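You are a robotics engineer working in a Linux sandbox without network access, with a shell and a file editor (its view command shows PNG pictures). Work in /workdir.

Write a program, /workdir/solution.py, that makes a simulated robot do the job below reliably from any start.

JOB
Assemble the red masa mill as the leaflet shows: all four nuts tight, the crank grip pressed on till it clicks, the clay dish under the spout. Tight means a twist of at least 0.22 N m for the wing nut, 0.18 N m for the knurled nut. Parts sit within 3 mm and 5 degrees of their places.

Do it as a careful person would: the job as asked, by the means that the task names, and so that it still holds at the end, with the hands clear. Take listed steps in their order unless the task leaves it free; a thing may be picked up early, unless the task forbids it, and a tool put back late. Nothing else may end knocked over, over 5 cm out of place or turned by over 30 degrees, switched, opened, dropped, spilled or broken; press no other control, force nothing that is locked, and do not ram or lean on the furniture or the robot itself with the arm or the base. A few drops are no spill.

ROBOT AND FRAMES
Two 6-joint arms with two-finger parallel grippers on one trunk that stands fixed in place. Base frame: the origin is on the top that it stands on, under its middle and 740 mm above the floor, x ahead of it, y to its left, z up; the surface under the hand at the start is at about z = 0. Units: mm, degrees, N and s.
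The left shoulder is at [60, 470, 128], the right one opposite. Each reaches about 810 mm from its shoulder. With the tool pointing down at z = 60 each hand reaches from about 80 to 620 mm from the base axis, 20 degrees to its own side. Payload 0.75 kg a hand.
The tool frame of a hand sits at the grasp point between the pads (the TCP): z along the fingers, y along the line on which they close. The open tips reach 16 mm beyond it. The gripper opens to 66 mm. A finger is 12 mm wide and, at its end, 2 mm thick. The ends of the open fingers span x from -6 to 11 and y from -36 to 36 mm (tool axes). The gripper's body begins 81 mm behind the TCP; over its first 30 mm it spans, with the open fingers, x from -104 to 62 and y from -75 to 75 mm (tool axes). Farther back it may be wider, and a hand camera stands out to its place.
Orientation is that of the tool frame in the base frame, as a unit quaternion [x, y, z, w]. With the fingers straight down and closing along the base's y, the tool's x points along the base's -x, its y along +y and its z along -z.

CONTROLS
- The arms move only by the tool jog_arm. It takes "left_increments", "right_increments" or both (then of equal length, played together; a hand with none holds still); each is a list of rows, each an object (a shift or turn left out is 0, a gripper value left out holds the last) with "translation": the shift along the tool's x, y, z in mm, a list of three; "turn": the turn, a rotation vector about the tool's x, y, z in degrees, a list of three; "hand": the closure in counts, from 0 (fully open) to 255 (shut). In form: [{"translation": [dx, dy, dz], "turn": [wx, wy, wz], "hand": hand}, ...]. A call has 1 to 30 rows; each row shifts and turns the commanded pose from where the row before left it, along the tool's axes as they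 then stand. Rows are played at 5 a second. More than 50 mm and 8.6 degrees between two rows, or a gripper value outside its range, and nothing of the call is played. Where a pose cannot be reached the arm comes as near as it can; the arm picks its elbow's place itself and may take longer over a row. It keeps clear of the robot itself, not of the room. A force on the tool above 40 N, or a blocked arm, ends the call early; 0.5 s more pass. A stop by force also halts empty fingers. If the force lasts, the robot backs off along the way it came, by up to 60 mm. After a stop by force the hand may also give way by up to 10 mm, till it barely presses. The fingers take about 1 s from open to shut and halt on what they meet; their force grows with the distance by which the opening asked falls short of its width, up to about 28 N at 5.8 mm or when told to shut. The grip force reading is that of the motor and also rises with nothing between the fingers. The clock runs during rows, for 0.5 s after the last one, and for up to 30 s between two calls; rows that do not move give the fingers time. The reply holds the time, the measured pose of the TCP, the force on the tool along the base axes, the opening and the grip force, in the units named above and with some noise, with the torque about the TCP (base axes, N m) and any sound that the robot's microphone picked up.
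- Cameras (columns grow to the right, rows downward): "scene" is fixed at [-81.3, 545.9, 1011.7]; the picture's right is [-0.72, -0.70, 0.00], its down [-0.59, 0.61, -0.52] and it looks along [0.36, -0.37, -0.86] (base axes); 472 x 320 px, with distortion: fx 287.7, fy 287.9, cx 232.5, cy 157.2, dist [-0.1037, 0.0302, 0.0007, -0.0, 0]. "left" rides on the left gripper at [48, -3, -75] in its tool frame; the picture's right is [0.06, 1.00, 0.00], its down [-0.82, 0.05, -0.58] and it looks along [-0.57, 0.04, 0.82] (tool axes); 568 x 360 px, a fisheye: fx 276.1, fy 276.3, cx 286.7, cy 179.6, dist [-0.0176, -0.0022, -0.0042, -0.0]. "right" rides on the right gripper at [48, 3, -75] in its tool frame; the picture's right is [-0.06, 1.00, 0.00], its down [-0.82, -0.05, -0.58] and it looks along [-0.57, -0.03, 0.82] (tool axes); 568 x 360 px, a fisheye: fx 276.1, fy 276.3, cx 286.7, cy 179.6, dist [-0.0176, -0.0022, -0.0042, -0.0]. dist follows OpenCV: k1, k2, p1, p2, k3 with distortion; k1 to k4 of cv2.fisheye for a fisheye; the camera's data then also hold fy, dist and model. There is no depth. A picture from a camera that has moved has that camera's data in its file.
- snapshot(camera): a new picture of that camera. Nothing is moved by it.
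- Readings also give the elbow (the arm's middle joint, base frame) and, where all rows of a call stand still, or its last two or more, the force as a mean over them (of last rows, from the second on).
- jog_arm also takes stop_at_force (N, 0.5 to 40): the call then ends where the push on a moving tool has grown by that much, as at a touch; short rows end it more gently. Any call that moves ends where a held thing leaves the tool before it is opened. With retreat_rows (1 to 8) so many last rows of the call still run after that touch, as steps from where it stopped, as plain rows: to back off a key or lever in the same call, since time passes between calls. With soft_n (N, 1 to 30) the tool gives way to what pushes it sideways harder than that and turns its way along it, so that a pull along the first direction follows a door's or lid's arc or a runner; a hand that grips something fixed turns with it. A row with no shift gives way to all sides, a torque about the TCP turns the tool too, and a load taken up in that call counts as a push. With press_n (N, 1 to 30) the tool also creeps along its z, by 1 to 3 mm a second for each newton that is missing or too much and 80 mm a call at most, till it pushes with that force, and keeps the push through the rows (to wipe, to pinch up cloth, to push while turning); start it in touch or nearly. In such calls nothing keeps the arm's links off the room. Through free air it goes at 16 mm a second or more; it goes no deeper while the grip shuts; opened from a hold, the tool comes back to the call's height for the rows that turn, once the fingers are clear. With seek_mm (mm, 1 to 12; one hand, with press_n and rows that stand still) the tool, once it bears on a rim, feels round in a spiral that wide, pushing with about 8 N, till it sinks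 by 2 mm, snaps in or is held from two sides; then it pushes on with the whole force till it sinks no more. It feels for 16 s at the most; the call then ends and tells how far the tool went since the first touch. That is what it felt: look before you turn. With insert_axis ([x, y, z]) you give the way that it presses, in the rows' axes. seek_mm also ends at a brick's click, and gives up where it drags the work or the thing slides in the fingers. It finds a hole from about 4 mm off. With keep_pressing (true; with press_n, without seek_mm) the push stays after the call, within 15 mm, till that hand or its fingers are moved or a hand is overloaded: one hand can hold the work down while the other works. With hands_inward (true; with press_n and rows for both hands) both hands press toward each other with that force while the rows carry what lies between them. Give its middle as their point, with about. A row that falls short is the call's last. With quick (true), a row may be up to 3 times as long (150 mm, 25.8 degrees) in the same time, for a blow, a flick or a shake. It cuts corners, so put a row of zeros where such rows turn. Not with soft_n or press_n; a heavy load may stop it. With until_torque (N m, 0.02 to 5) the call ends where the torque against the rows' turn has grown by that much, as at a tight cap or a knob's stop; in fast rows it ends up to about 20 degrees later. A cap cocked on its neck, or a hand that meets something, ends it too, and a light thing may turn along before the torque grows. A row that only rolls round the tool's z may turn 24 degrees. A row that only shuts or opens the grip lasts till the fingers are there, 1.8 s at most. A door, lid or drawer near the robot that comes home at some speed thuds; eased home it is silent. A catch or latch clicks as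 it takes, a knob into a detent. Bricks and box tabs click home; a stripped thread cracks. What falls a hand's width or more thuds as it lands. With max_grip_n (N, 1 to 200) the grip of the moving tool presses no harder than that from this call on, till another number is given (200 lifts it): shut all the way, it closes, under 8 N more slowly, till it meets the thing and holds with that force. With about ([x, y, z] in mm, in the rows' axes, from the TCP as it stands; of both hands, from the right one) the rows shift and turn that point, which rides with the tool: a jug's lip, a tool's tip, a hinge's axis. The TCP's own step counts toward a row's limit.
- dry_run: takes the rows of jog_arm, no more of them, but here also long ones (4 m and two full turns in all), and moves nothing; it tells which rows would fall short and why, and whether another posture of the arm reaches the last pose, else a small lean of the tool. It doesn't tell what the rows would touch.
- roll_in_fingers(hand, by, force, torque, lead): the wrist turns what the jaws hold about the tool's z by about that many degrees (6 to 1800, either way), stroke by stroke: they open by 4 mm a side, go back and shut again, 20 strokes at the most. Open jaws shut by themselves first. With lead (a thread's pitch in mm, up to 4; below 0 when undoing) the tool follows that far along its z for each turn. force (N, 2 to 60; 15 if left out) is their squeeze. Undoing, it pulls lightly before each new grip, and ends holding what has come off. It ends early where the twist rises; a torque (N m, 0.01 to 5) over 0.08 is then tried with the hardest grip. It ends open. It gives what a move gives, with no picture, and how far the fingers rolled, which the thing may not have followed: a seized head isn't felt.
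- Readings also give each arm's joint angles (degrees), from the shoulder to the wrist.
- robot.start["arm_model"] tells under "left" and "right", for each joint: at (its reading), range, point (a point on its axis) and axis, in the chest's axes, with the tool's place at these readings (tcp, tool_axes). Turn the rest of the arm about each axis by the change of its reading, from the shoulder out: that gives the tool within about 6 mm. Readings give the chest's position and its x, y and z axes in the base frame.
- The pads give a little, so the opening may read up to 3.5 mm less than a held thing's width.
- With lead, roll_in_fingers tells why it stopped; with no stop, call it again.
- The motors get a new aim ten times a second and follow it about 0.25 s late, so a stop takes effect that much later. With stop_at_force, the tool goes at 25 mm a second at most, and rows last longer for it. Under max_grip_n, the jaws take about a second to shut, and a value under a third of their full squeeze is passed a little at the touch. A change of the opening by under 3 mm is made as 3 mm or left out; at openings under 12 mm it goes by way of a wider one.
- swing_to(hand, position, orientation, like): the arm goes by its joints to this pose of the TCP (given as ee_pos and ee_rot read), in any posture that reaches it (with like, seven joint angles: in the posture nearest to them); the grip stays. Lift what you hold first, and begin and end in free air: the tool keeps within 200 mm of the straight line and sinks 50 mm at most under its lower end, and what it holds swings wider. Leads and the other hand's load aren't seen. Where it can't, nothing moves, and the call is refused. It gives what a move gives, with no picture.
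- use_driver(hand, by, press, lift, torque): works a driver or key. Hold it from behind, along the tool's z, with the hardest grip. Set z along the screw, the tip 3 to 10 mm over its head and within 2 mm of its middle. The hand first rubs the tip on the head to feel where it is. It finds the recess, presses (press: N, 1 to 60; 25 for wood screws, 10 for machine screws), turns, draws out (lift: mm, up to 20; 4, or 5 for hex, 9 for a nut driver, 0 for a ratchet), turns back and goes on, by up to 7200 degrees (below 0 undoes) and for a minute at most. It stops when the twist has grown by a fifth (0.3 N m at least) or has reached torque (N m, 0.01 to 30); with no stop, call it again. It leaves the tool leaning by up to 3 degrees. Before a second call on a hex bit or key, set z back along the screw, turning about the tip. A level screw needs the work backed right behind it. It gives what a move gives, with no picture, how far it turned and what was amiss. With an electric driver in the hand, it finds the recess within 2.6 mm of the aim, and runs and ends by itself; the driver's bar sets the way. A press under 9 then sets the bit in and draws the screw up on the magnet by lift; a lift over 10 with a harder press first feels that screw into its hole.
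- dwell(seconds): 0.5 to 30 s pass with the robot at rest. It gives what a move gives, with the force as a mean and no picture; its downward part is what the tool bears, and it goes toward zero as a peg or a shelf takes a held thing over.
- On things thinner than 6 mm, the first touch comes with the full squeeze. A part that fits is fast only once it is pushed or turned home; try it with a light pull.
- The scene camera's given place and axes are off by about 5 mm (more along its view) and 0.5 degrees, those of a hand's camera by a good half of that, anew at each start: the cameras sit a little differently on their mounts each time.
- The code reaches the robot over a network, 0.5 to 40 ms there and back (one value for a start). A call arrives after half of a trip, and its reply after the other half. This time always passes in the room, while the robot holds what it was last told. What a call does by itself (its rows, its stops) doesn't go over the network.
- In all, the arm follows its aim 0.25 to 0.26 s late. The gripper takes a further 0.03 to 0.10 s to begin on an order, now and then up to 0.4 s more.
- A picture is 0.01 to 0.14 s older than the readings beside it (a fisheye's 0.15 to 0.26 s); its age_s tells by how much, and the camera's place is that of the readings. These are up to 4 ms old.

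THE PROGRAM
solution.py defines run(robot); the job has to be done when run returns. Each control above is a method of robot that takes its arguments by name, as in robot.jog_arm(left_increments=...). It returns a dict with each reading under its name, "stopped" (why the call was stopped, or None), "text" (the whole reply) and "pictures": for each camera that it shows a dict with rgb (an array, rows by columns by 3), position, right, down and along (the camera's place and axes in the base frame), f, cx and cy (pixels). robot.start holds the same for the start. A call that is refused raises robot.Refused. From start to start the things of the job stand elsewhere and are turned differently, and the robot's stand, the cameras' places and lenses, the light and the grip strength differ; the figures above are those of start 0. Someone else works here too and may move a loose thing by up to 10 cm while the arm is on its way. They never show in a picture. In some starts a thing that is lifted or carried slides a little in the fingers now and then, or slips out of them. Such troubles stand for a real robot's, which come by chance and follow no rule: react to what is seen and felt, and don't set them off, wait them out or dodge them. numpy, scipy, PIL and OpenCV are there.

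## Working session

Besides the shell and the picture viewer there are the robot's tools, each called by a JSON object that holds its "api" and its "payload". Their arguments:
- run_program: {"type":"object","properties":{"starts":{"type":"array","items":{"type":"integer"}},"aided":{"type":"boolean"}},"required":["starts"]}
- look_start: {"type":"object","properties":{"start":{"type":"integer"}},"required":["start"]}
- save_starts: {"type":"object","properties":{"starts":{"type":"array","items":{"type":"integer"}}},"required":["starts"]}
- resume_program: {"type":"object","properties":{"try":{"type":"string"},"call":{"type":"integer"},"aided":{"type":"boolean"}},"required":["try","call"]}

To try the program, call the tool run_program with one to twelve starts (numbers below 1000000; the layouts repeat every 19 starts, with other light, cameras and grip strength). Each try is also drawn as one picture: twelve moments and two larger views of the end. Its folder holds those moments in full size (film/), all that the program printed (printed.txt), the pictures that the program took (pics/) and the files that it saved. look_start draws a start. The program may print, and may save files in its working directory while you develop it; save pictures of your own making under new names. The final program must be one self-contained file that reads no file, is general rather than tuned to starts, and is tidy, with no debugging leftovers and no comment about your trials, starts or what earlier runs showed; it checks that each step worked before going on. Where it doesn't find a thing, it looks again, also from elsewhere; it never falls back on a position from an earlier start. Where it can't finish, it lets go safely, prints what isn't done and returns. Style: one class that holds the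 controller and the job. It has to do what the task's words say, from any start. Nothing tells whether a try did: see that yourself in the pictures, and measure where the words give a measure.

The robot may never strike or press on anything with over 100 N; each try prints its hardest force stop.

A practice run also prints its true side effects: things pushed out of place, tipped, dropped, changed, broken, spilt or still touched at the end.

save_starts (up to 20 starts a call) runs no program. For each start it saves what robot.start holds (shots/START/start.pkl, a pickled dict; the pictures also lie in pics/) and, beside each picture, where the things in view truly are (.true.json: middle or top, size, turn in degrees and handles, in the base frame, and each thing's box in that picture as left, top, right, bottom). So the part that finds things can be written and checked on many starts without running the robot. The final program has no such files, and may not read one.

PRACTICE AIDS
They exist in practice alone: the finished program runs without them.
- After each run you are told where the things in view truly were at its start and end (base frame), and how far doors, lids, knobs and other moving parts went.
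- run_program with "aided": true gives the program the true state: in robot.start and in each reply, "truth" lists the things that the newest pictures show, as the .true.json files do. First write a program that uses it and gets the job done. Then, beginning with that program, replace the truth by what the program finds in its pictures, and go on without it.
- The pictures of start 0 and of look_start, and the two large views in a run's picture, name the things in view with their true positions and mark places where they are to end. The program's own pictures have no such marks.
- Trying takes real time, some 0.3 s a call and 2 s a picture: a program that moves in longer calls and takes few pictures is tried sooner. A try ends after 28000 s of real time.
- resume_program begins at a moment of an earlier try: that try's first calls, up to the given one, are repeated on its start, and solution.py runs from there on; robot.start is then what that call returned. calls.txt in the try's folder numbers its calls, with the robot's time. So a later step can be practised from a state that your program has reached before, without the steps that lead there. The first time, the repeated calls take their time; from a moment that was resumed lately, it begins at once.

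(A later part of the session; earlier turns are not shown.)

```bash
cd /workdir; sed -n 760,1040p src/g_job.py
```

```text
            self.hold_over(arm, thing, gate + 4, aside=aside)
            if self.lower(arm, thing, gate - 7, aside=aside) < gate - 3:
                return
            self.lower(arm, thing, gate + 4, aside=aside)
        raise Trouble(f'the {thing.name} does not go in')

    def bring(self, arm, thing):
        self.travel(arm, shifted(self.seat_of(thing), thing.way.approach) @ inverse(thing.place))
        self.watch(self.other(arm), thing)
        self.check_hold(arm, thing)

    def inspect(self, thing, height):
        """Looks with both hands whether a part that was let go sits at this height over its seat."""
        self.believe(thing, self.seat_of(thing, height), spread(1.5, 1.5, 4, 1.5, 1.5, 4))
        return self.look(self.arms, [thing])

    def release(self, arm, thing):
        """Lowers a part the rest of its way, lets go of it and looks how it sits."""
        self.descend(arm, thing, thing.way.drop or thing.perch - 2)
        self.let_go(arm, thing, self.seat_of(thing, thing.perch), SEATED)
        self.leave(arm)
        self.inspect(thing, thing.perch)
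        thing.seated = True

    def fit(self, thing):
        """Takes a part to its seat from above."""
        arm = self.fetch(thing)
        self.bring(arm, thing)
        for gate in thing.gates:
            self.enter(arm, thing, gate)
        if thing.onto == 'crank':
            self.descend(arm, thing, 4)
            self.swing_crank(arm)
        self.release(arm, thing)

    def place_dish(self, dish):
        """Takes the dish in under the spout from the front, just clear of the table, and shifts it till it stands right."""
        arm = self.fetch(dish)
        self.bring(arm, dish)
        for shift in (dish.way.approach * (0.8, 0.8, 0), 0):
            self.settle(arm, shifted(self.seat_of(dish, 5), shift) @ inverse(dish.place), dish.place[:3, 3], 1.5)
        for attempt in range(5):
            if attempt:
                self.set_fingers(arm, 0)
                self.believe(dish, inverse(arm.tool()) @ dish.place, IN_HAND, arm)
            self.check_hold(arm, dish)
            self.hold_over(arm, dish, 1)
            self.let_go(arm, dish, self.seat_of(dish), spread(3, 3, 1, 0.5, 0.5, 0))
            if dish in self.look(self.arms, [self.mill, dish]) and np.linalg.norm(self.offset(dish)[:2, 3]) < 1.5:
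                break
        self.set_fingers(arm, 18)
        self.leave(arm)
        self.inspect(dish, 0)
        dish.seated = True

    # Screwing ----------------------------------------------------------------------------------

    def wrench_posture(self, arm, nut, point, width, stroke):
        """The joints at which a stroke of the wrist around a point can begin, with the hand as upright as may be."""
        obstacles, best = self.obstacles(arm, [nut]), (np.inf, None)
        for lean, azimuth in [(0, 0), *itertools.product(range(4, 25, 4), range(0, 360, 15))]:
            joints = arm.joints_for(pose(point, tool_axes(azimuth, lean)) @ pose(-TIP), 1)
            if joints is not None and lean / 4 < best[0]:
                rolls = [np.r_[joints[:5], roll] for roll in range(-170, 171, 10)]
                gaps = np.array([self.hand_gap(arm, obstacles, each, width, 4, 12) for each in rolls])
                for end in range(stroke // 10, len(rolls)):
                    cost = lean / 4 + 100 / max(gaps[end - stroke // 10:end + 1].min(), 0.1) ** 2 + (45 / joints[2]) ** 4
                    best = min(best, (cost, rolls[end]), key=lambda option: option[0])
        if best[0] > 15:
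            raise Trouble(f'there is no room to turn the {nut.name}')
        return best[1]

    def roll(self, arm, width, end, step, shift=(0, 0, 0), **options):
        """Sets the fingers, then turns the wrist to an angle; returns why the call was stopped, or ''."""
        aim = np.r_[arm.aim[:5], end]
        aim[:3] += np.linalg.solve(arm.levers(arm.joints, arm.tool()[:3, 3])[:3].T, shift)
        first = self.rows(arm, [np.r_[aim[:5], arm.aim[5]]])[0]
        count = int(abs(end - arm.aim[5]) // step) + 1
        rows = [dict(first, hand=closure(width))] + [{'turn': [0, 0, (arm.aim[5] - end) / count]}] * count
        stopped = self.order('jog_arm', **{arm.side + '_increments': rows}, **options)['stopped'] or ''
        arm.aim = aim
        if 'force' in stopped:
            self.take_over(arm)
            raise Trouble(f'the {arm.side} hand met something as it turned')
        if stopped:
            self.take_over(arm, np.r_[aim[:5], arm.joints[5]])
        return stopped

    def twist(self, arm):
        """The torque with which the hand turns clockwise about its own axis."""
        return np.dot(self.reply[arm.side + '_wrist_torque'], -arm.tool()[:3, 2])

    def stroke(self, arm, width, end, step, torque):
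        """Turns clockwise to an angle of the wrist and returns the highest twist; ends early at a torque or a slip."""
        careful, peak = 0, 0
        for _ in range(40):
            if careful:
                self.roll(arm, width, max(arm.aim[5] - 4, end), 5)
                careful -= self.twist(arm) < torque / 2
            elif 'torque' in self.roll(arm, width, end, step, until_torque=0.7 * torque):
                careful = 5
            peak = max(peak, self.twist(arm))
            if peak >= torque or self.twist(arm) < peak - 0.15 or arm.aim[5] < end + 1:
                break
        return peak

    def find_wings(self, view, nut):
        into, doubt = inverse(view.eye()), spread(1, 1, 2.5, 0.3, 0.3, 8)
        fits = [view.fit(nut.shape, into @ spun(nut.place, turn), doubt, self.hiders(view, nut), 2) for turn in range(0, 180, 15)]
        best = max(filter(None, fits), key=lambda fit: fit.support, default=None)
        if best and best.support > 0.35:
            nut.place = upright(*nut.place[:3, 3], yaw_of(view.eye() @ best.place))

    def straddle(self, arm, nut, point):
        """Puts the open fingers around a nut, and returns the posture from which strokes begin."""
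        posture = self.wrench_posture(arm, nut, point, 42, 220)
        tool = arm.tool(posture)
        self.travel(arm, tool @ pose((0, 0, -26)), 42, rest=2)
        self.belief.loosen((arm, 'bias'), spread(0.3, 0.3, 0.3, 0.05, 0.05, 0.05))
        view = self.view(self.snapshot(arm))
        self.locate(view, self.mill)
        if nut.period:
            self.find_wings(view, nut)
        self.settle(arm, tool, TIP, 0.8, 10)
        self.take_over(arm)
        return posture

    def turn_wing_nut(self, nut, firmly):
        """Turns a wing nut by half turns: most of the way down, with half-open fingers as pins, or firmly, by its hub."""
        arm, point, twist = self.left, self.seat_of(nut, 11)[:3, 3], 0
        self.park(self.right)
        posture = self.straddle(arm, nut, point)
        width, step, torque, slack = (0, 10, 0.55, 5) if firmly else (18, 24, 0.25, 35)
        for _ in range(8 if firmly else round(2 * nut.perch) - 1):
            wings = heading(inverse(arm.tool(posture))[:3, :3] @ nut.place[:3, 0])
            self.roll(arm, 42, posture[5] - max(wrap(wings - 80, 180) + 80, 0), 24, 0.6 * (point - carry(arm.tool(), TIP)))
            if firmly:
                self.set_fingers(arm, 22)
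                self.steer(arm, TIP + (2.5, 0, 0), point - 4 * UP, 0.8)
            twist = self.stroke(arm, width, posture[5] - 215, step, torque)
            nut.perch = max(nut.perch - 0.5, 0)
            nut.place = upright(*self.seat_of(nut, nut.perch)[:3, 3], heading(arm.tool()[:3, :3] @ direction(-slack - 40 * self.twist(arm))))
            if firmly or twist >= torque:
                self.take_over(arm)
            if twist >= torque:
                break
        self.set_fingers(arm, 42)
        self.leave(arm)
        if firmly and twist < torque:
            raise Trouble('a wing nut does not get tight')

    # The crank ---------------------------------------------------------------------------------

    def find_crank(self, arms):
        """Looks where the crank points, which a touch may have changed."""
        crank = self.named['crank']
        self.belief.loosen((crank, 'place'), spread(0.3, 0.3, 0.5, 1, 1, 4))
        if crank not in self.look(arms, [self.mill, crank]):
            raise Trouble('the crank is not in sight')

    def swing_crank(self, arm):
        """With a hand on the peg, brings the crank level and into the leaflet's direction."""
        crank, goal, axes = self.named['crank'], self.mill.place @ CRANK_PLACE, arm.tool()[:3, :3]
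        hold, level = carry(inverse(arm.tool()) @ crank.place, PEG), upright(*goal[:3, 3], yaw_of(crank.place))
        for share in np.linspace(0, 1, int(abs(yaw_of(inverse(level) @ goal)) // 8) + 2):
            self.slide(arm, pose(carry(between(level, goal, share), PEG), axes) @ pose(-hold), 6)
        self.steer(arm, hold, carry(goal, PEG), 1.5)
        self.believe(crank, goal, SEATED)

    def take_crank(self, arm):
        """Takes the crank's peg from the side."""
        crank, obstacles = self.named['crank'], self.obstacles(arm)
        tools = [pose(carry(crank.place, PEG), tool_axes(yaw_of(self.mill.place @ CRANK_PLACE) + turn, lean)) @ inverse(PINCH)
                 for turn in (0, -10, -20) for lean in (-55, -60)]
        tool = min(tools, key=lambda tool: self.strain(arm, obstacles, tool, 21))
        self.travel(arm, self.hover(arm, tool, 21), 21, rest=2)
        self.find_crank([arm])
        self.close_in(arm, pose(carry(crank.place, PEG), tool[:3, :3]) @ inverse(PINCH), 7)
        self.swing_crank(arm)
        self.take_over(arm)

    def tighten_knurled_nut(self, nut):
        """The right hand keeps the spindle from turning, by the crank, while the left one screws the nut down."""
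        arm, twists = self.left, [0, 0]
        self.park(arm)
        self.take_crank(self.right)
        posture = self.straddle(arm, nut, self.seat_of(nut, nut.perch + 7)[:3, 3])
        while min(twists[-2:]) < 0.27 and len(twists) < 22:
            point = self.seat_of(nut, nut.perch + 7)[:3, 3]
            self.roll(arm, 40, posture[5], 24, 0.6 * (point - carry(arm.tool(), TIP)))
            self.steer(arm, TIP + (2.5, 0, 0), point, 2)
            twists.append(self.stroke(arm, 0, posture[5] - 215, 16, 0.33))
            self.take_over(arm)
            nut.perch = max(nut.perch - 0.5, 0)
        self.believe(nut, self.seat_of(nut, nut.perch), SEATED)
        for each, width in ((arm, 40), (self.right, 21)):
            self.set_fingers(each, width)
            self.leave(each)
        if min(twists[-2:]) < 0.27:
            raise Trouble('the knurled nut does not get tight')
        self.find_crank(self.arms)

    def press_grip(self, grip):
        """Pushes on the crank grip with shut fingers, harder and harder, till it snaps on."""
        corner, options = np.array([9.0, 0, 16]), []
        for arm, lean in itertools.product(self.arms, range(10, 46, 5)):
            top = carry(grip.place, (0, 0, 42))
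            tool = pose(top, tool_axes(self.bearing(arm, top), lean)) @ pose(-corner)
            options.append((lean / 10 + self.strain(arm, self.obstacles(arm, self.arms), raised(tool, 22), 0), arm, tool))
        _, arm, tool = min(options, key=lambda option: option[0])
        self.park(self.other(arm))
        self.travel(arm, raised(tool, 22), 0, rest=2)
        self.belief.loosen((grip, 'place'), spread(2, 2, 0.5, 0.5, 0.5, 0))
        self.look([arm], [self.mill, grip])
        self.settle(arm, pose(carry(grip.place, (0, 0, 45)), tool[:3, :3]) @ pose(-corner), corner, 1)
        self.take_over(arm)
        aims, top = [arm.aim], carry(self.mill.place @ CRANK_PLACE, PEG)
        while 'snap' not in self.heard and self.reply[arm.side + '_force'][2] < 32 and len(aims) < 12:
            at = carry(arm.tool(), corner)
            levers = arm.levers(arm.joints, at).T * (1, 1, 1, 0, 1, 0)
            aims.append(arm.aim + arm.lead_for(-4 * UP, at) + np.linalg.pinv(levers) @ np.clip((top - at) * (0.6, 0.6, 0), -2, 2))
            self.play(arm, aims[-1:], rest=2)
        self.play(arm, aims[::-1])
        self.slide(arm, raised(arm.tool(), 22), 6)
        if 'snap' not in self.heard:
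            raise Trouble('the crank grip does not click')

    # The job -----------------------------------------------------------------------------------

    def recover(self, put_back):
        """After trouble: learns whether a part is still held, and gets both hands out into the open."""
        for arm in self.arms:
            self.take_over(arm)
            thing = arm.load
            if thing and (arm.width < 0.5 or abs(arm.width - thing.way.grip.width) > 6):
                self.believe(thing, None, ON_TABLE)
            if not arm.load:
                self.set_fingers(arm, min(arm.width + 10, OPEN))
            self.leave(arm)
            if arm.load and put_back:
                self.set_down(arm, thing, thing.way.start)

    def persist(self, step):
        """Tries a step a few times; True once it has worked."""
        for attempt in range(5):
            try:
                if attempt:
                    self.recover(put_back=attempt % 2 == 0)
                step()
                return True
            except (Trouble, self.robot.Refused) as trouble:
                print('Trouble:', trouble)
        return False

    def steps(self):
        """The job in the order of the leaflet."""
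        nuts = [thing for thing in self.things if thing.name == 'wing nut']
        yield 'finding the mill and its parts', self.get_ready
        for thing in self.things[2:-1]:
            yield f'fitting the {thing.name}', functools.partial(self.fit, thing)
            if thing is nuts[-1]:
                # All three go most of the way down first, so that the plate stays level; then twice round.
                for firmly, nut in itertools.product((False, True, True), nuts):
                    yield 'tightening the wing nuts', functools.partial(self.turn_wing_nut, nut, firmly)
            elif thing.name == 'knurled nut':
                yield 'tightening the knurled nut', functools.partial(self.tighten_knurled_nut, thing)
            elif thing.name == 'crank grip':
                yield 'pressing the crank grip on', functools.partial(self.press_grip, thing)
        yield 'putting the dish under the spout', functools.partial(self.place_dish, self.things[-1])
        yield 'taking the hands away', lambda: [self.park(arm) for arm in self.arms]

    def run(self):
        steps = list(self.steps())
        while steps and self.persist(steps[0][1]):
            steps.pop(0)
        if steps:
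            self.persist(lambda: self.recover(put_back=True))
            print('Not done:', '; '.join(dict.fromkeys(title for title, _ in steps)))
        else:
            print('The mill is assembled.')
```

```bash
cd /workdir; cat tools/devjob.py tools/exp.py tools/ck.py tools/o.sh tools/p1.py tools/dev.py tools/fake.py
```

```text
import os; os.environ['OPENBLAS_NUM_THREADS']='1'; os.environ['OMP_NUM_THREADS']='1'
import sys,types,traceback
exec(open('/workdir/tools/dev.py').read()); cv2.setNumThreads(0)
import io
class Counted:
    def __init__(s,robot): s._l=[]; s._r=robot; s.start=robot.start; s.Refused=robot.Refused; s.n=0; s.t=0; s.real=0; s.truth={}; s.note(robot.start)
    def note(s,r):
        s.t=r.get('time_s',s.t); w=0
        s.last=r.get('truth') or getattr(s,'_l',[]); s._l=s.last
        for t in r.get('truth') or []:
            n=t['name']
            if n=='wing nut': n+=str(w); w+=1
            s.truth[n]=t
    def __getattr__(s,name):
        def f(**kw):
            t=time.time(); s.n+=1; r=getattr(s._r,name)(**kw); s.real+=time.time()-t; s.note(r)
            for l in r.get('text','').split('\n'):
                if any(w in l.lower() for w in ('sound','click','thud','crack','heard','microph')): print(f'[{s.n} {s.t:.0f}s] SOUND',name,l[:200],[k for k in r if not k.startswith(('left','right','chest','head','text','pictures','truth','time_s','stopped'))],flush=True)
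            return r
        return f
class P(pickle.Pickler):
    def persistent_id(s,o):
        if isinstance(o,Counted): return 'robot'
        if isinstance(o,type) and o.__name__ in ('Grip','Way','Arm','Thing','Shape','Belief','Dev','MillAssembler','Fit','View','Exp') : return o.__name__
class U(pickle.Unpickler):
    def persistent_load(s,k): return s.robot if k=='robot' else globals().get(k,Dev)
def save(o,path):
    with open(path,'wb') as f: P(f).dump(o)
def load(path,robot=None):
    with open(path,'rb') as f: u=U(f); u.robot=robot; return u.load()
def fmt(p): return '%s yaw %.1f tilt %.1f'%(p[:3,3].round(1),yaw_of(p),tilt_of(p))
def describe(T):
    z=T[:3,2]; lean=np.degrees(np.arccos(-z[2])); return '%s%.0f@%.0f'%('-' if T[2,0]>0.01 else '',lean,heading(z) if lean>1 else heading(-T[:3,0]))
def tw(p): t=to_twist(p); return np.r_[t[:3],t[3:]/DEG].round(1)
class Dev(MillAssembler):
    verbose=True; keep=True
    def __init__(s,robot):
        super().__init__(Counted(robot)); s.moves=[]; s.fits=[]; s.newmill=1
    def say(s,*a): print(f'[{s.robot.n} {s.robot.t:.0f}s]',*a,flush=True); s.log('#',*a)
    def log(s,*a):
        with open('log.txt','a') as f: print(f'[{s.robot.n} {s.robot.t:.0f}s]',*a,file=f)
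    def order(s,control,**kw):
        r=super().order(control,**kw)
        if control!='jog_arm' or r['stopped'] or 'sound' in r or any(w in r['text'] for w in ('click','thud','crack','reach')): s.log(control,r['stopped'],{k:v for k,v in r.items() if not k.startswith(('left_','right_','chest','head','text','pictures','truth','time_s','stopped'))},'|'.join(l for l in r['text'].split('\n') if not l.startswith(('left_','right_','chest','head','time_s')))[:500])
        return r
    def glide(s,arm,way,pace,rest=0,lead=None):
        q0,aim0,sag0=arm.joints,arm.aim,arm.sag
        super().glide(arm,way,pace,rest,lead)
        s.moves.append((s.robot.n,arm.side,q0,aim0,sag0,way[-1],way[-2] if len(way)>1 else q0,arm.aim,arm.joints,lead is None,arm.load and arm.load.name,s.reply[arm.side+'_force'],s.reply[arm.side+'_wrist_torque']))
    def snapshot(s,arm):
        r=super().snapshot(arm); r[0]['n']=s.robot.n; return r
    def view(s,snapshot):
        v=MillAssembler.view(snapshot); v.rgb=snapshot[0]['rgb']; v.n=snapshot[0].get('n',0); return v
    def locate(s,view,thing,least=0.35,**kw):
        before=inverse(view.eye())@thing.where(); dep=s.dependence(view,thing); got=[]; orig=view.fit
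        def fit(*a,**k): got.append((orig(*a,**k),a)); return got[-1][0]
        view.fit=fit; sur=[]; so=s.belief.surprise; s.belief.surprise=lambda *a:(sur.append(so(*a)),sur[-1])[1]
        try: r=super().locate(view,thing,least,**kw)
        finally: del view.fit; del s.belief.surprise
        f=got[-1][0] if got else None
        if f is None: s.log('fit',view.n,view.arm.side[0],thing.name,'hidden'); return r
        d=to_twist(inverse(before)@f.place)
        s.log('fit',view.n,view.arm.side[0],thing.name,'OK' if r else 'REJ','sup %.2f n %d sur %.1f'%(f.support,len(f.points),sur[-1] if sur else -1),'d',np.r_[d[:3],d[3:]/DEG].round(1),'dist %.0f'%np.linalg.norm(f.place[:3,3]))
        if s.keep:
            uv=view.project(carry(f.place,f.points)); c=(uv.max(0)+uv.min(0))/2; h=max((uv.max(0)-uv.min(0)).max()/2*1.3,25)
            im=draw(view,[(uv,(255,0,255) if r else (0,0,255))],(c[0],c[1],h),400); cv2.putText(im,'%d%s %s %.2f'%(view.n,view.arm.side[0],thing.name,f.support),(4,14),0,0.5,(0,255,255))
            os.makedirs('fits',exist_ok=True); cv2.imwrite('fits/%04d_%s.jpg'%(view.n,thing.name.replace(' ','_')),im)
        return r
    def lower(s,arm,th,height,*a,**k):
        b=s.offset(th); r=super().lower(arm,th,height,*a,**k); t=lambda p:np.r_[to_twist(p)[:3],to_twist(p)[3:]/DEG].round(1)
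        if height<b[2,3]: s.log('  lower',round(height,1),t(b),'->',t(s.offset(th)),np.array(s.reply[arm.side+'_force']))
        return r
    def plan(s,th):
        w=super().plan(th); s.say(th.name,th.place[:2,3].round(),w.arm.side[0],'%.1f'%w.cost,describe(s.lying(th)@w.grip.tool),'->',describe(w.goal@w.grip.tool),'drop',w.drop,'' if w.final else 'stage %s'%w.goal[:2,3]); return w
    def grasp(s,th,way):
        try: super().grasp(th,way)
        finally: s.log('held',way.arm.width,th.holder and tw(way.grip.tool@th.place))
    def find(s,arm,th):
        s.say(' FIND',th.name); super().find(arm,th); s.say(' found',fmt(th.place))
    def enter(s,arm,th,g):
        n=len(s.moves); s.tries=0; super().enter(arm,th,g); s.say(' gate',g,'moves',len(s.moves)-n,tw(s.offset(th)))
    def descend(s,arm,th,h):
        r=super().descend(arm,th,h); s.say(' down',round(h,1),tw(s.offset(th)),s.reply[arm.side+'_force']); return r
    def inspect(s,th,h):
        r=super().inspect(th,h); s.say(' inspect',bool(r),tw(s.offset(th)),s.true(th)); return r
    def true(s,th):
        key={'spindle':'mill spindle','wiper':'masa wiper','worm':'feed worm','gasket':'ring gasket','hopper':'corn hopper','bridge':'bearing bridge','crank':'mill crank','washer':'crank washer','dish':'clay dish'}.get(th.name,th.name)
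        return [(t['centre'][:2],t['foot_top_z'],t['yaw'],t['tilt']) for t in s.robot.last if t['name']==key and np.linalg.norm(th.where()[:2,3]-t['centre'][:2])<70]
    def persist(s,step):
        s.at=getattr(s,'at',0)
        if s.at: s.checkpoint('%02d'%s.at)
        ok=super().persist(step); s.at+=1; pickle.dump(s.moves,open('moves.pkl','wb')); return ok
    def recover(s,put_back):
        s.say(' RECOVER',put_back,[(a.width,a.load and a.load.name) for a in s.arms]); super().recover(put_back)
    def steps(s):
        return list(super().steps())[getattr(s,'at',0):getattr(s,'until',99)]
    def stroke(s,arm,width,*a):
        r=super().stroke(arm,width,*a); s.log('stroke',width,'T %.2f q6 %.0f w %.1f'%(r,arm.joints[5],arm.width),np.array(s.reply[arm.side+'_force']))
        if r>0.24: s.say(' twist %.2f'%r)
        return r
    def checkpoint(s,name):
        s.absolute=s.robot.n+getattr(s,'base',0); save(s,f'ck_{name}.pkl'); s.say('ck',name,'call',s.robot.n+getattr(s,'base',0),'cpu %.0f real %.0f'%(time.process_time(),s.robot.real))
    @classmethod
    def resume(cls,robot,path):
        s=load(path,Counted(robot)); s.__class__=cls; s.reply=robot.start; s.moves=[]; s.heard=getattr(s,'heard',''); s.base=getattr(s,'absolute',0)
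        for a in s.arms: a.read(robot.start)
        new=make_things(); s.fixtures=Shape().turned([(45, 0), (45, 700)], (-10, 0)).solid(LEAFLET).cloud(12)
        for a,b in zip(s.things,new):
            for k,v in vars(b).items():
                if k not in ('place','holder','seated')+(('way','perch') if 'way' in vars(a) else ())+(('turn',) if 'turn' in vars(a) else ())+(('stand','rest') if 'gates' in vars(a) and k in ('stand','rest') and a.place is not None else ()): setattr(a,k,v)
        return s
exec(open('/workdir/tools/devjob.py').read())
import glob,re
def start_no(): return int(re.search(r'start(\d+)',os.getcwd()).group(1))
def describe(T):
    z=T[:3,2]; lean=np.degrees(np.arccos(-z[2])); return '%s%.0f@%.0f'%('-' if T[2,0]>0.01 else '',lean,heading(z) if lean>1 else heading(-T[:3,0]))
def guard(f):
    def run(robot):
        box={}
        try: f(robot,box)
        except Exception:
            traceback.print_exc(file=sys.stdout,limit=-2)
            if 's' in box: vars(box['s']).pop('roll',0); save(box['s'],'fail.pkl')
        if 's' in box: pickle.dump(box['s'].moves,open('moves.pkl','wb'))
    return run
def tw(p): t=to_twist(p); return np.r_[t[:3],t[3:]/DEG].round(1)
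def take(s,arm,th,goals,drop=0):
    for _ in range(3):
        start=s.lying(th); c,grip,goal,d=s.choose(arm,th,start,goals,drop)
        s.say(th.name,arm.side,'cost %.1f'%c,describe(start@grip),'->',describe(goal@grip),'drop',d)
        s.travel(arm,s.hover(arm,start@grip,th.width+12),th.width+12,rest=2)
        if not s.sight(arm,th): raise Trouble('not seen')
        s.say(' seen',tw(inverse(start)@th.place))
        if span(start,s.lying(th))<35: break
    s.grasp(arm,th,grip); s.say(' held w %.1f'%arm.width,tw(grip@th.place))
    return goal,d

def begin(robot,box,path=None):
    s=box['s']=Dev.resume(robot,path or f'/workdir/v/found{start_no()}.pkl'); s.floor=0; s.keep=True
    if not getattr(s,'newmill',0): s.mill.place=raised(s.mill.place,-2); s.newmill=1
    if path is None:
        for a in s.arms: a.sag=np.zeros(6)
    return s

def take_part(s,arm,th):
    th.turn=0; base=s.seat_of(th)
    goal,d=take(s,arm,th,[spun(base,t) for t in th.turns],th.drop)
    th.turn=yaw_of(inverse(base)@goal); th.stand=None; th.let=d
    return d
def F(s,arm): return np.array(s.reply[arm.side+'_force'])
def bring(s,arm,th):
    rise=s.headroom(s.obstacles(arm),th,s.seat_of(th))
    s.travel(arm,s.seat_of(th,rise)@inverse(th.place)); s.watch(s.other(arm)); s.say('rise %.0f'%rise,s.check_hold(arm,th),tw(s.offset(th)))
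def gate(s,arm,th,g):
    s.hold_over(arm,th,g+5,1.0); ok=s.check_hold(arm,th); s.hold_over(arm,th,g+3); s.say('gate',g,ok,tw(s.offset(th)),F(s,arm))
    h=s.lower(arm,th,g-6); s.say(' ->',tw(s.offset(th)),F(s,arm)); return h<g-2.5
def seat(s,arm,th,d=0):
    s.lower(arm,th,d-2 if d==0 else d,6); s.say('seat',tw(s.offset(th)),F(s,arm))
    s.let_go(arm,th,s.seat_of(th),spread(.5,.5,1,.3,.3,2)); s.say('let go',arm.width)
def truth(s,name):
    t=s.robot.truth.get(name); return t and {k:v for k,v in t.items() if k in('middle','turn','turned','tilt','turn_deg')}
def load_view(s,path):
    import json
    p=json.load(open(path[:-4]+'.json')); p['rgb']=cv2.imread(path)[:,:,::-1]
    arm=s.left if 'left' in path.split('/')[-1] else s.right
    reading=camera_pose(p)@inverse(arm.given_mount); j=arm.solve(reading)
    return s.view((p,arm,j,arm.width)),j

def tr(s,name,cam='right',high=True):
    r=s.robot.snapshot(camera=cam)
    return [(t['centre'],t['yaw'],t['tilt'],t['foot_top_z']) for t in r['truth'] if t['name']==name and (not high or t['centre'][2]>50)]
def TQ(s,arm): return np.array(s.reply[arm.side+'_wrist_torque'])

WANT={'bronze bush':49,'mill spindle':49,'masa wiper':63,'grinding plate':81,'feed worm':105,'ring gasket':90,'upper plate':94,'corn hopper':104,'bearing bridge':180,'nylon bush':180,'mill crank':203.5,'crank washer':218,'knurled nut':221,'crank grip':211.5,'clay dish':0,'wing nut':104}
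def verdict(s):
    for cam in ('left','right','scene'): s.robot.snapshot(camera=cam)
    bad=[]
    for n,t in s.robot.truth.items():
        k=n.rstrip('012')
        if k not in WANT: continue
        c=np.array(t['centre'][:2])-(395,90); r=np.hypot(*c)
        off={'upper plate':abs(r-12.5),'mill crank':abs(r-54.5),'crank grip':abs(r-111),'wing nut':abs(r-86.5),'clay dish':np.hypot(*(c+(120,0)))}.get(k,r)
        if off>3 or abs(t['foot_top_z'][0]-WANT[k])>2.5 or t['tilt']>3 or (k=='mill crank' and abs(t['yaw']+90)>5): bad.append((n,t['centre'],t['foot_top_z'][0],t['tilt'],t['yaw']))
    return bad
def quiet(f):
    def run(robot):
        import contextlib
        box={}
        with open('out.txt','w',buffering=1) as o, contextlib.redirect_stdout(o):
            try:
                f(robot,box)
                if 'truth' in robot.start: print('VERDICT',verdict(box['s']))
            except Exception:
                traceback.print_exc(file=sys.stdout,limit=-4)
                if 's' in box: save(box['s'],'fail.pkl')
        L=open('out.txt').read().split('\n'); print(sum('Trouble' in l for l in L),'troubles;',' / '.join(l[:110] for l in L[-3:]))
    return run
exec(open('/workdir/tools/exp.py').read())
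os.chdir('/workdir/v')
def ck(run,name):
    s=load(f'/workdir/runs/{run}/ck_{name}.pkl',Counted(type('R',(),dict(start={},Refused=None))))
    s.fixtures=Dev.__mro__[1].make_fixtures() if hasattr(Dev,'make_fixtures') else s.fixtures
    for a,b in zip(s.things,make_things()):
        for k,v in vars(b).items():
            if k not in ('place','holder','seated','way','perch','turn','stand','rest') or k not in vars(a): setattr(a,k,v)
    s.keep=False; s.log=lambda *a:0
    return s
#!/bin/bash
# compact view of out.txt
grep -v " ck \|VERDICT\|Not done" /workdir/runs/$1/out.txt | sed -e 's/  */ /g; s/\[ /[/g; s/ \]/]/g; s/\.0\b//g; s/moves/mv/' | cut -c1-${2:-120}
exec(open('/workdir/tools/p2.py').read())
only=os.environ.get('ONLY')
for n in map(int,sys.argv[1:]):
    s=found(n); s.mill.place=raised(s.mill.place,0); print('start',n)
    for th in s.things[2:]:
        out=[]; t=time.time(); p0=th.place[:2,3].round()
        for k in range(3):
            if only and th.name not in only.split(','):
                if th.name=='crank': th.turn=-90-yaw_of(s.named['spindle'].place)
                break
            try: w=s.plan(th)
            except Trouble as e: out.append('NONE'); break
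            out.append('%s %.1f [%s -> %s] drop %d'%(w.arm.side[0],w.cost,describe(s.lying(th)@w.grip.tool),describe(w.goal@w.grip.tool),w.drop)+('' if w.final else ' stage %s'%w.goal[:2,3]))
            th.stand=None; th.rest=0; th.place=w.goal
            if w.final: break
        if out: print('  %-14s'%th.name,p0,' | '.join(out),'%.0fs'%(time.time()-t),flush=True)
        th.place=s.seat_of(th); th.seated=True
import glob as _g, pickle, json, sys, time
for _f in sorted(_g.glob('/workdir/src/*.py')): exec(compile(open(_f).read(),_f,'exec'))
sys.path.insert(0,'/workdir/tools')
from base import readlog
np.set_printoptions(precision=2,suppress=True,linewidth=220)
def draw(v,items,box,size=600,gain=1.4):
    x,y,h=box; k=size/(2*h); M=np.array([[k,0,-(x-h)*k],[0,k,-(y-h)*k]])
    src=v.rgb
    im=cv2.warpAffine(np.ascontiguousarray(src[:,:,::-1]).astype(np.uint8),M,(size,size),flags=cv2.INTER_CUBIC); im=(255*(im/255.)**(1/gain)).astype(np.uint8)
    for uv,col in items:
        for p in (uv-[x-h,y-h])*k:
            if np.isfinite(p).all() and abs(p).max()<1e4: cv2.circle(im,(int(round(p[0])),int(round(p[1]))),1,col,-1)
    return im
def sheet(ims,cols,dst='/workdir/v/a.png'):
    ims=list(ims)
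    while len(ims)%cols: ims.append(ims[0]*0)
    cv2.imwrite(dst,np.vstack([np.hstack(ims[i:i+cols]) for i in range(0,len(ims),cols)]))
def overlay(v,sh,rel,size=450,pad=1.3,text='',others=(),dots=True):
    P,T=v.visible(sh,rel,others)
    if len(P)<2: return np.zeros((size,size,3),np.uint8)
    uv=v.project(carry(rel,P)); c=(uv.max(0)+uv.min(0))/2; h=max((uv.max(0)-uv.min(0)).max()/2*pad,12)
    im=draw(v,[(uv,(255,0,255))] if dots else [],(c[0],c[1],h),size); cv2.putText(im,text,(4,14),0,0.5,(0,255,255)); return im
def shots_of(run):
    """(index, side, picture, last reading) for each snapshot of a logged run"""
    L=readlog(f'/workdir/runs/{run}/log.pkl'); last=L[0][2]; out=[]
    for i,(n,kw,r,dt) in enumerate(L):
        if n=='snapshot': out.append((i,kw['camera'],r['pictures'][kw['camera']],last))
        elif 'left_ee_pos' in r: last=r
    return L[0][2],out
exec(open('/workdir/tools/devjob.py').read())
class Fake:
    """kinematic stand-in for planner tests"""
    class Refused(Exception): pass
    def __init__(s,n):
        s.start=pickle.load(open(f'/workdir/shots/{n}/start.pkl','rb')); s.arms={h:Arm(h,s.start) for h in ('left','right')}
        s.cmd={h:a.forward(a.joints) for h,a in s.arms.items()}; s.w={h:66. for h in s.arms}; s.t=0
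        s.start['truth']=json.load(open(f'/workdir/shots/{n}/pics/000_scene.true.json'))
        if isinstance(s.start['truth'],dict): s.start['truth']=s.start['truth']['things']
    def reply(s):
        r={'stopped':None,'text':'','time_s':s.t,'pictures':{}}
        for h,a in s.arms.items():
            T=s.cmd[h]; q=a.solve(T); assert q is not None
            r.update({h+'_ee_pos':T[:3,3],h+'_ee_rot':Rotation.from_matrix(T[:3,:3]).as_quat(),h+'_joint angles':np.insert(q,2,0),h+'_width':s.w[h],h+'_force':[0,0,0],h+'_wrist_torque':[0,0,0]})
        return r
    def jog_arm(s,left_increments=(),right_increments=(),**kw):
        for h,rows in (('left',left_increments),('right',right_increments)):
            assert len(rows)<=30
            for r in rows:
                t,w=np.array(r.get('translation',[0,0,0])),np.array(r.get('turn',[0,0,0])); assert np.linalg.norm(t)<=50 and np.linalg.norm(w)<=8.6
                s.cmd[h]=s.cmd[h]@from_twist(np.r_[t,w*DEG])
                if 'hand' in r: s.w[h]=66*(1-r['hand']/255)
        s.t+=0.5+0.2*max(len(left_increments),len(right_increments)); return s.reply()
    def dry_run(s,**kw): return {'text':'every row is in reach','stopped':None}
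    def swing_to(s,hand,position,orientation,like=None):
        s.cmd[hand]=pose(position,Rotation.from_quat(orientation).as_matrix()); return s.reply()
    def snapshot(s,camera):
        p=dict(s.start['pictures'][camera]); c=s.cmd[camera]@s.arms[camera].given_mount; p.update(position=c[:3,3],right=c[:3,0],down=c[:3,1],along=c[:3,2]); return {'pictures':{camera:p}}
```

```bash
cd /workdir; ls runs | tail -14; tools/o.sh 051_start7 170; echo; tools/o.sh 051_start10 170 | tail -40
```

```text
050_start6
050_start7
050_start8
050_start9
051_start0
051_start1
051_start10
051_start2
051_start3
051_start5
051_start6
051_start7
051_start8
051_start9
[44 80s] bronze bush [305. -73.] l 2.1 10@-60 -> 10@-15 drop 0 
[75 152s] gate 12 mv 10 [0.2 0.1 5.8 -0.6 0.3 0.1]
[76 153s] down -2 [0.1 -0.1 1.4 -0.4 0.1 0.1] [-2.6, 2.7, 3.4]
[80 156s] inspect True [0.5 -1.9 1.8 -1.2 -0.6 -0.] [([395, 90], [49, 71], -43, 0)]
[80 156s] spindle [206. -293.] r 6.8 55@-158 -> 55@28 drop 0 
[116 212s] gate 21.5 mv 17 [-0.1 0.4 17.6 -0.2 -0.4 0.1]
[118 215s] down -2 [-0.1 -0. 1.6 -0.2 -0.1 -0.1] [1.8, 0, 0.5]
[122 217s] inspect True [-0.4 -0.5 1.6 0. -0.2 -0.7] [([395, 90], [49, 231], 118, 0)]
[122 217s] wiper [218. 158.] l 7.5 45@-113 -> 45@-18 drop 12 
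[145 258s] gate 139 mv 7 [1.5 -0.2 131.1 -0.2 -0.2 -0.1]
[153 266s] gate 74 mv 6 [-0.3 0.2 66. -0. 0. -0.1]
[157 272s] down 12 [0.3 -0.3 11.9 0.1 -0. -0.] [-0.5, -0.9, 1.9]
[161 274s] inspect True [1.2 1. 0.4 0.3 -0.3 0.9] [([395, 90], [63, 81], 29, 0)]
[161 274s] grinding plate [301. 310.] l 1.3 -45@79 -> -45@12 drop 0 
[191 326s] gate 121 mv 14 [-3.2 -0.3 113.5 -0.2 0.2 0.]
[204 339s] gate 56 mv 11 [-1.2 -0.8 47. -0.1 0.2 -0.]
[208 344s] down -2 [-0.2 -1. -0.9 -0.2 0.1 0.2] [-1, -0.4, -1.7]
[212 346s] inspect True [0.1 0.4 0.1 0.5 -0.1 1.3] [([396, 90], [81, 105], -152, 0)]
[212 346s] worm [356. -200.] l 2.8 45@-59 -> 45@-17 drop 0 
[245 396s] gate 97 mv 11 [-1. 0.1 93.1 -0.1 0.3 0.3]
[262 414s] gate 32 mv 15 [-1.7 0.4 27.4 -0.4 0.4 -0.]
[265 418s] down -2 [-0.5 -0.7 0.6 -0.2 0.4 0.2] [1, -0.3, 1.2]
[269 420s] inspect True [-0.9 -0.9 0.1 0.2 -0.6 1.2] [([396, 90], [105, 139], -62, 0)]
[269 420s] gasket [259. 488.] l 4.9 -20@165 -> -20@60 drop 8 
[295 471s] down 8 [0.7 -0.2 8.6 0.3 -0.2 -0.1] [0.1, -0.4, 1.7]
[299 473s] inspect True [1.6 0.3 0.6 0.3 -0.1 0.] [([395, 90], [90, 94], -176, 0)]
[299 473s] upper plate [445. 347.] l 1.4 -45@104 -> -45@-15 drop 0 
[326 520s] gate 45 mv 12 [0.3 -0.1 36.9 -0.3 0. 0.2]
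Trouble: the upper plate does not go in
[510 703s] RECOVER False [(54.7, 'upper plate'), (65.5, None)]
[525 721s] gate 45 mv 5 [0.9 0.5 40.2 0.1 -0. 0.2]
Trouble: the upper plate does not go in
[705 902s] RECOVER True [(54.7, 'upper plate'), (65.5, None)]
[714 919s] upper plate [445. 347.] l 1.6 -45@104 -> -45@-15 drop 0 
Trouble: the left arm finds no clear way
[726 937s] RECOVER False [(55.3, 'upper plate'), (65.5, None)]
Trouble: the left hand finds no way out
[727 938s] RECOVER True [(55.3, 'upper plate'), (65.5, None)]
Trouble: the left hand finds no way out
[728 939s] RECOVER True [(55.3, 'upper plate'), (65.5, None)]
Trouble: the left hand finds no way out
[729 940s] RECOVER False [(55.3, 'upper plate'), (65.5, None)]
Trouble: the left hand finds no way out
[730 941s] RECOVER True [(55.3, 'upper plate'), (65.5, None)]
Trouble: the left hand finds no way out
[731 941s] RECOVER False [(55.3, 'upper plate'), (65.5, None)]
Trouble: the left hand finds no way out
[732 942s] RECOVER True [(55.3, 'upper plate'), (65.5, None)]
Trouble: the left hand finds no way out

[106 191s] down -2 [-0.7 0.1 3. -0. 0. 0.1] [-1.7, -3.9, -2]
[110 194s] inspect True [-0.4 -0.5 2.1 0. -0. 1.3] [([395, 90], [49, 231], 119, 0)]
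[110 194s] wiper [204. 164.] l 7.6 45@-111 -> 45@-15 drop 12 
[134 234s] gate 139 mv 8 [0.9 1.1 131.5 0.1 -0.1 -0.3]
[145 246s] gate 74 mv 9 [-0.6 0.2 68.4 0.2 0.2 0.1]
[150 252s] down 12 [0.1 0.8 12.8 0.2 0.3 0.] [-0.6, -0.5, 0.8]
[154 254s] inspect True [-0.9 -0.2 -0.6 -0.7 -0.3 0.3] [([395, 91], [63, 81], 28, 0)]
[154 254s] grinding plate [237. 333.] l 1.2 -45@88 -> -45@29 drop 0 
[157 268s] grinding plate [237. 333.] l 1.2 -45@78 -> -45@29 drop 0 
[186 307s] gate 121 mv 15 [0.2 0.6 114.6 -0.4 0.1 -0.2]
[199 321s] gate 56 mv 11 [0.3 -0.4 50.7 -0.3 -0.4 0.]
[203 326s] down -2 [0.5 -2. -0.2 -0.4 -0.5 -0.] [-0.1, -0.7, -3.5]
[207 328s] inspect True [-0.7 -1. -0.9 0.7 0.2 0.2] [([395, 91], [81, 105], -151, 0)]
[207 328s] worm [305. -121.] l 2.8 45@-100 -> 45@28 drop 0 
[232 369s] gate 97 mv 7 [-0.4 0.6 89. -0.4 0.1 -0.]
[248 386s] gate 32 mv 14 [0.3 -1.3 27.3 0.3 -0.1 0.1]
[250 388s] down -2 [0.5 0.3 22.7 0.1 -0.1 -0.1] [-3.1, 4.3, -2.8]
[254 390s] inspect True [-0.4 0.6 0.3 -0.7 -0.5 -0.1] [([395, 90], [105, 139], 27, 0)]
[254 390s] gasket [269. 501.] l 4.9 -20@165 -> -20@60 drop 8 
[281 445s] down 8 [0.9 0.8 9.4 0.3 -0.1 -0.4] [-0.2, -0.8, 0.6]
[285 447s] inspect True [0.4 1.3 1.1 0.6 0. 0.] [([396, 90], [90, 94], 167, 0)]
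[285 447s] upper plate [448. 354.] l 1.4 -45@105 -> -45@-15 drop 0 
[311 494s] gate 45 mv 11 [0. -0.7 38.4 -0.1 -0. 0.1]
[447 626s] gate 22 mv 128 [2.4 -0.6 16.3 0.2 -0.2 -0.1]
[449 629s] down -2 [1.8 -0.4 0.9 0.2 -0.2 -0.3] [-2.3, -0.9, -2.2]
[453 631s] inspect True [0.4 -1.3 1.7 -0.4 -0.3 0.2] [([389, 80], [94, 124], 150, 0)]
[453 631s] wing nut [247. -154.] l 7.4 30@-119 -> 30@-105 drop 0 
[472 666s] gate 12 mv 2 [-1.8 -1.2 7.4 -0.8 0.5 -0.1]
[473 667s] down 4 [-1.8 -1.3 7.2 -0.7 0.1 -0.] [0.8, -1.3, -0.1]
[477 669s] inspect True [0.6 -1.2 6.5 -0.2 1. 5.] [([482, 90], [110, 129], 66, 0)]
Trouble: no hand can bring the wing nut to its place
[477 669s] RECOVER False [(20.5, None), (65.9, None)]
Trouble: no hand can bring the wing nut to its place
[481 702s] RECOVER True [(30.6, None), (65.9, None)]
Trouble: no hand can bring the wing nut to its place
[485 736s] RECOVER False [(40.5, None), (65.9, None)]
Trouble: no hand can bring the wing nut to its place
[489 769s] RECOVER True [(50.5, None), (65.9, None)]
Trouble: no hand can bring the wing nut to its place
[493 802s] RECOVER True [(60.4, None), (65.9, None)]
```

```bash
cd /workdir; ls runs/051_start7 runs/051_start7/film | head -60; cat tools/p2.py tools/mont.py tools/crop.py
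```

```text
runs/051_start7:
calls.txt
ck_01.pkl
ck_02.pkl
ck_03.pkl
ck_04.pkl
ck_05.pkl
ck_06.pkl
ck_07.pkl
ck_08.pkl
film
film.png
fits
log.txt
moves.pkl
out.txt
pics
printed.txt
solution.py

runs/051_start7/film:
00_0s.png
01_22s.png
02_60s.png
03_120s.png
04_172s.png
05_224s.png
06_320s.png
07_404s.png
08_568s.png
09_700s.png
10_913s.png
11_943s.png
exec(open('/workdir/tools/exp.py').read())
os.chdir('/workdir/v')
def found(n):
    s=load(f'/workdir/v/found{n}.pkl',Counted(type('R',(),dict(start={},Refused=None))))
    for a,b in zip(s.things,make_things()):
        for k,v in vars(b).items():
            if k!="place": setattr(a,k,v)
    s.fixtures=Shape().turned([(45, 0), (45, 700)], (-10, 0)).solid(LEAFLET).cloud(12)
    if not getattr(s,'newmill',0): s.mill.place=raised(s.mill.place,-2); s.newmill=1
    for a in s.arms: a.joints=a.joints_for(pose(a.shoulder*(1,1,0)+260*direction(15*np.sign(a.shoulder[1]))+UP*290,tool_axes(15*np.sign(a.shoulder[1]),20)))
    s.floor=0; return s
if __name__=='__main__' and len(sys.argv)>1 and 'p2' in sys.argv[0]:
  for n in map(int,sys.argv[1:]):
    s=found(n); L,R=s.arms; N=s.named; b=N['bronze bush']; b.place=s.seat_of(b); sp=N['spindle']; p0=sp.place; print(n,fmt(p0),fmt(N['wiper'].place))
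    for yaw in range(0,90,10):
        sp.place=p0; sp.seat=upright(0,0,49,yaw); out=[]
        for th,a in ((sp,R),(N['wiper'],L)):
            goals=[spun(s.seat_of(th),t) for t in SQUARE]
            c,g,goal,d=s.choose(a,th,s.lying(th),goals,th.drop)
            out.append('%5.1f [%s -> %s] %d'%(c,describe(s.lying(th)@g),describe(goal@g),d) if g is not None else 'none')
            sp.place=s.seat_of(sp)
        print('  ',yaw,' | '.join(out))
import sys, cv2, numpy as np
# usage: mont.py dst cols scale files...
dst=sys.argv[1]; cols=int(sys.argv[2]); s=float(sys.argv[3]); fs=sys.argv[4:]
ims=[]
for f in fs:
    im=cv2.imread(f); im=cv2.resize(im,None,fx=s,fy=s,interpolation=cv2.INTER_CUBIC if s>1 else cv2.INTER_AREA)
    cv2.putText(im,'/'.join(f.split('/')[-3:]).replace('pics/','').replace('.png',''),(4,14),0,0.5,(0,255,255),1)
    ims.append(im)
h=max(i.shape[0] for i in ims); w=max(i.shape[1] for i in ims)
rows=(len(ims)+cols-1)//cols
out=np.zeros((rows*h,cols*w,3),np.uint8)
for k,i in enumerate(ims): out[(k//cols)*h:(k//cols)*h+i.shape[0],(k%cols)*w:(k%cols)*w+i.shape[1]]=i
cv2.imwrite(dst,out)
import sys, cv2, numpy as np
# crop.py dst cols size gain  file:x:y:half ...   (square crops with pixel ticks)
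dst=sys.argv[1]; cols=int(sys.argv[2]); size=int(sys.argv[3]); gain=float(sys.argv[4]); out=[]
for a in sys.argv[5:]:
    f,x,y,h=a.split(':'); x,y,h=int(x),int(y),int(h); im=cv2.imread(f); s=size/(2*h)
    M=np.array([[s,0,-(x-h)*s],[0,s,-(y-h)*s]]); im=cv2.warpAffine(im,M,(size,size),flags=cv2.INTER_CUBIC)
    im=(255*(im/255.)**(1/gain)).astype(np.uint8)
    st=10 if h<=60 else 20 if h<130 else 50
    for u in range((x-h)//st*st+st,x+h,st): cv2.line(im,(int((u-x+h)*s),0),(int((u-x+h)*s),6),(0,255,255)); cv2.putText(im,str(u),(int((u-x+h)*s)-12,18),0,0.35,(0,255,255))
    for v in range((y-h)//st*st+st,y+h,st): cv2.line(im,(0,int((v-y+h)*s)),(6,int((v-y+h)*s)),(0,255,255)); cv2.putText(im,str(v),(8,int((v-y+h)*s)+4),0,0.35,(0,255,255))
    cv2.putText(im,f.split('/')[-1][:-4],(size-90,size-6),0,0.45,(255,255,0)); out.append(im)
while len(out)%cols: out.append(out[0]*0)
cv2.imwrite(dst,np.vstack([np.hstack(out[i:i+cols]) for i in range(0,len(out),cols)]))
```

```bash
cd /workdir; awk -F'[][ ]' '$2>=326 && $2<=400' runs/051_start7/log.txt | sed -e 's/  */ /g; s/\[ /[/g' | cut -c1-150 | head -60
```

```text
[326 520s] lower 38 [0.2 0.1 47.5 0. 0. -0.1] -> [0.3 -0.1 36.9 -0.3 0. 0.2] [0.8 -0.7 -3.2]
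[326 520s] # gate 45 moves 12 [0.3 -0.1 36.9 -0.3 0. 0.2]
[329 521s] fit 328 l mill OK sup 0.56 n 101 sur 0.3 d [-0.1 0.1 0.2 -0.1 0. -0. ] dist 234
[329 521s] fit 329 r mill OK sup 0.54 n 193 sur 1.3 d [0.5 0.5 0.2 -0. 0.1 0. ] dist 345
[329 521s] fit 328 l upper plate OK sup 0.65 n 536 sur 0.3 d [0. -0. 0.2 0.1 -0.1 -0.1] dist 115
[329 521s] fit 329 r upper plate OK sup 0.55 n 343 sur 0.9 d [-0.1 -0.3 -0.4 0.1 0.1 0.1] dist 267
[333 526s] lower 15 [-0.2 -0.3 26.3 -0.3 0.2 0.7] -> [0.9 1.9 20.7 0.5 0. 0. ] [-5.8 5.3 5. ]
[342 536s] lower 15 [-0.7 0.5 26.8 -0.3 -0.1 -0.2] -> [-0.9 0.1 21. 0.4 -0.3 0.1] [0. 1.3 -1.9]
[350 544s] lower 15 [0.5 -1.5 26.6 -0.2 0.8 -0.4] -> [0.8 -0.1 19.9 0.3 -0.1 -0.4] [-0.8 0.7 -1.7]
[355 549s] lower 15 [1. 1.1 26.2 -0. -0.1 -0.4] -> [0.2 1.7 20.6 0.8 -0.4 -0.1] [-1.6 2.3 1.1]
[363 555s] fit 362 l mill OK sup 0.54 n 102 sur 0.4 d [-0. 0.3 -0.2 -0. 0.1 -0. ] dist 235
[363 555s] fit 363 r mill OK sup 0.58 n 187 sur 0.9 d [0.4 0.3 0. -0. 0.1 0. ] dist 343
[363 555s] fit 362 l upper plate OK sup 0.64 n 542 sur 1.1 d [0.1 -0.2 0.2 -0.4 -0.5 0.2] dist 115
[363 555s] fit 363 r upper plate OK sup 0.51 n 344 sur 0.8 d [0.1 0. -0.3 -0. 0.1 0.3] dist 265
[371 564s] lower 15 [-1.7 0.2 27.4 0. -0.2 0.1] -> [-1.6 -0.4 21.4 0.7 -0.7 0.2] [0.2 -0.2 -3.9]
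[380 573s] lower 15 [0.6 -0.6 26.3 0.1 -0. 0.1] -> [2. -0.3 20.4 0.6 0.3 -0.2] [0.9 0.9 -2.7]
[389 582s] lower 15 [-0.5 1.9 25.9 0. 0.1 -0.3] -> [0.9 1.9 20.5 0.5 -0.4 -0.5] [-0.8 0.8 -2.1]
[398 591s] lower 15 [-1. -2.7 25.1 -0.1 -0.2 -0. ] -> [-0.2 -1.1 20.9 0.8 -0.4 -0.4] [0.5 -1.4 -1.9]
```

```bash
cd /workdir; ls runs/051_start7/fits | awk -F_ '$1>=326 && $1<=375' | tr '\n' ' '; ls runs/051_start7/pics | wc -l; ls runs/051_start7/pics | tail -5
```

```text
0328_mill.jpg 0328_upper_plate.jpg 0329_mill.jpg 0329_upper_plate.jpg 0362_mill.jpg 0362_upper_plate.jpg 0363_mill.jpg 0363_upper_plate.jpg 220
783_left.png
784_right.json
784_right.png
785_scene.json
785_scene.png
```

```bash
cd /workdir; ls runs/051_start7/pics | grep png | awk -F_ '$1>=326 && $1<=375' | tr '\n' ' '; python3 tools/mont.py v/a.png 2 1.5 runs/051_start7/pics/328_left.png runs/051_start7/pics/329_right.png runs/051_start7/fits/0328_upper_plate.jpg runs/051_start7/fits/0329_upper_plate.jpg
```

```text
334_left.png 335_right.png 340_left.png 345_left.png 348_left.png 349_right.png 355_left.png 356_right.png 366_left.png 367_right.png [ WARN:0@0.017] global loadsave.cpp:275 findDecoder imread_('runs/051_start7/pics/328_left.png'): can't open/read file: check file path/integrity
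Traceback (most recent call last):
  File "/workdir/tools/mont.py", line 6, in <module>
    im=cv2.imread(f); im=cv2.resize(im,None,fx=s,fy=s,interpolation=cv2.INTER_CUBIC if s>1 else cv2.INTER_AREA)
                         ~~~~~~~~~~^^^^^^^^^^^^^^^^^^^^^^^^^^^^^^^^^^^^^^^^^^^^^^^^^^^^^^^^^^^^^^^^^^^^^^^^^^^^
cv2.error: OpenCV(4.12.0) /io/opencv/modules/imgproc/src/resize.cpp:4208: error: (-215:Assertion failed) !ssize.empty() in function 'resize'
```

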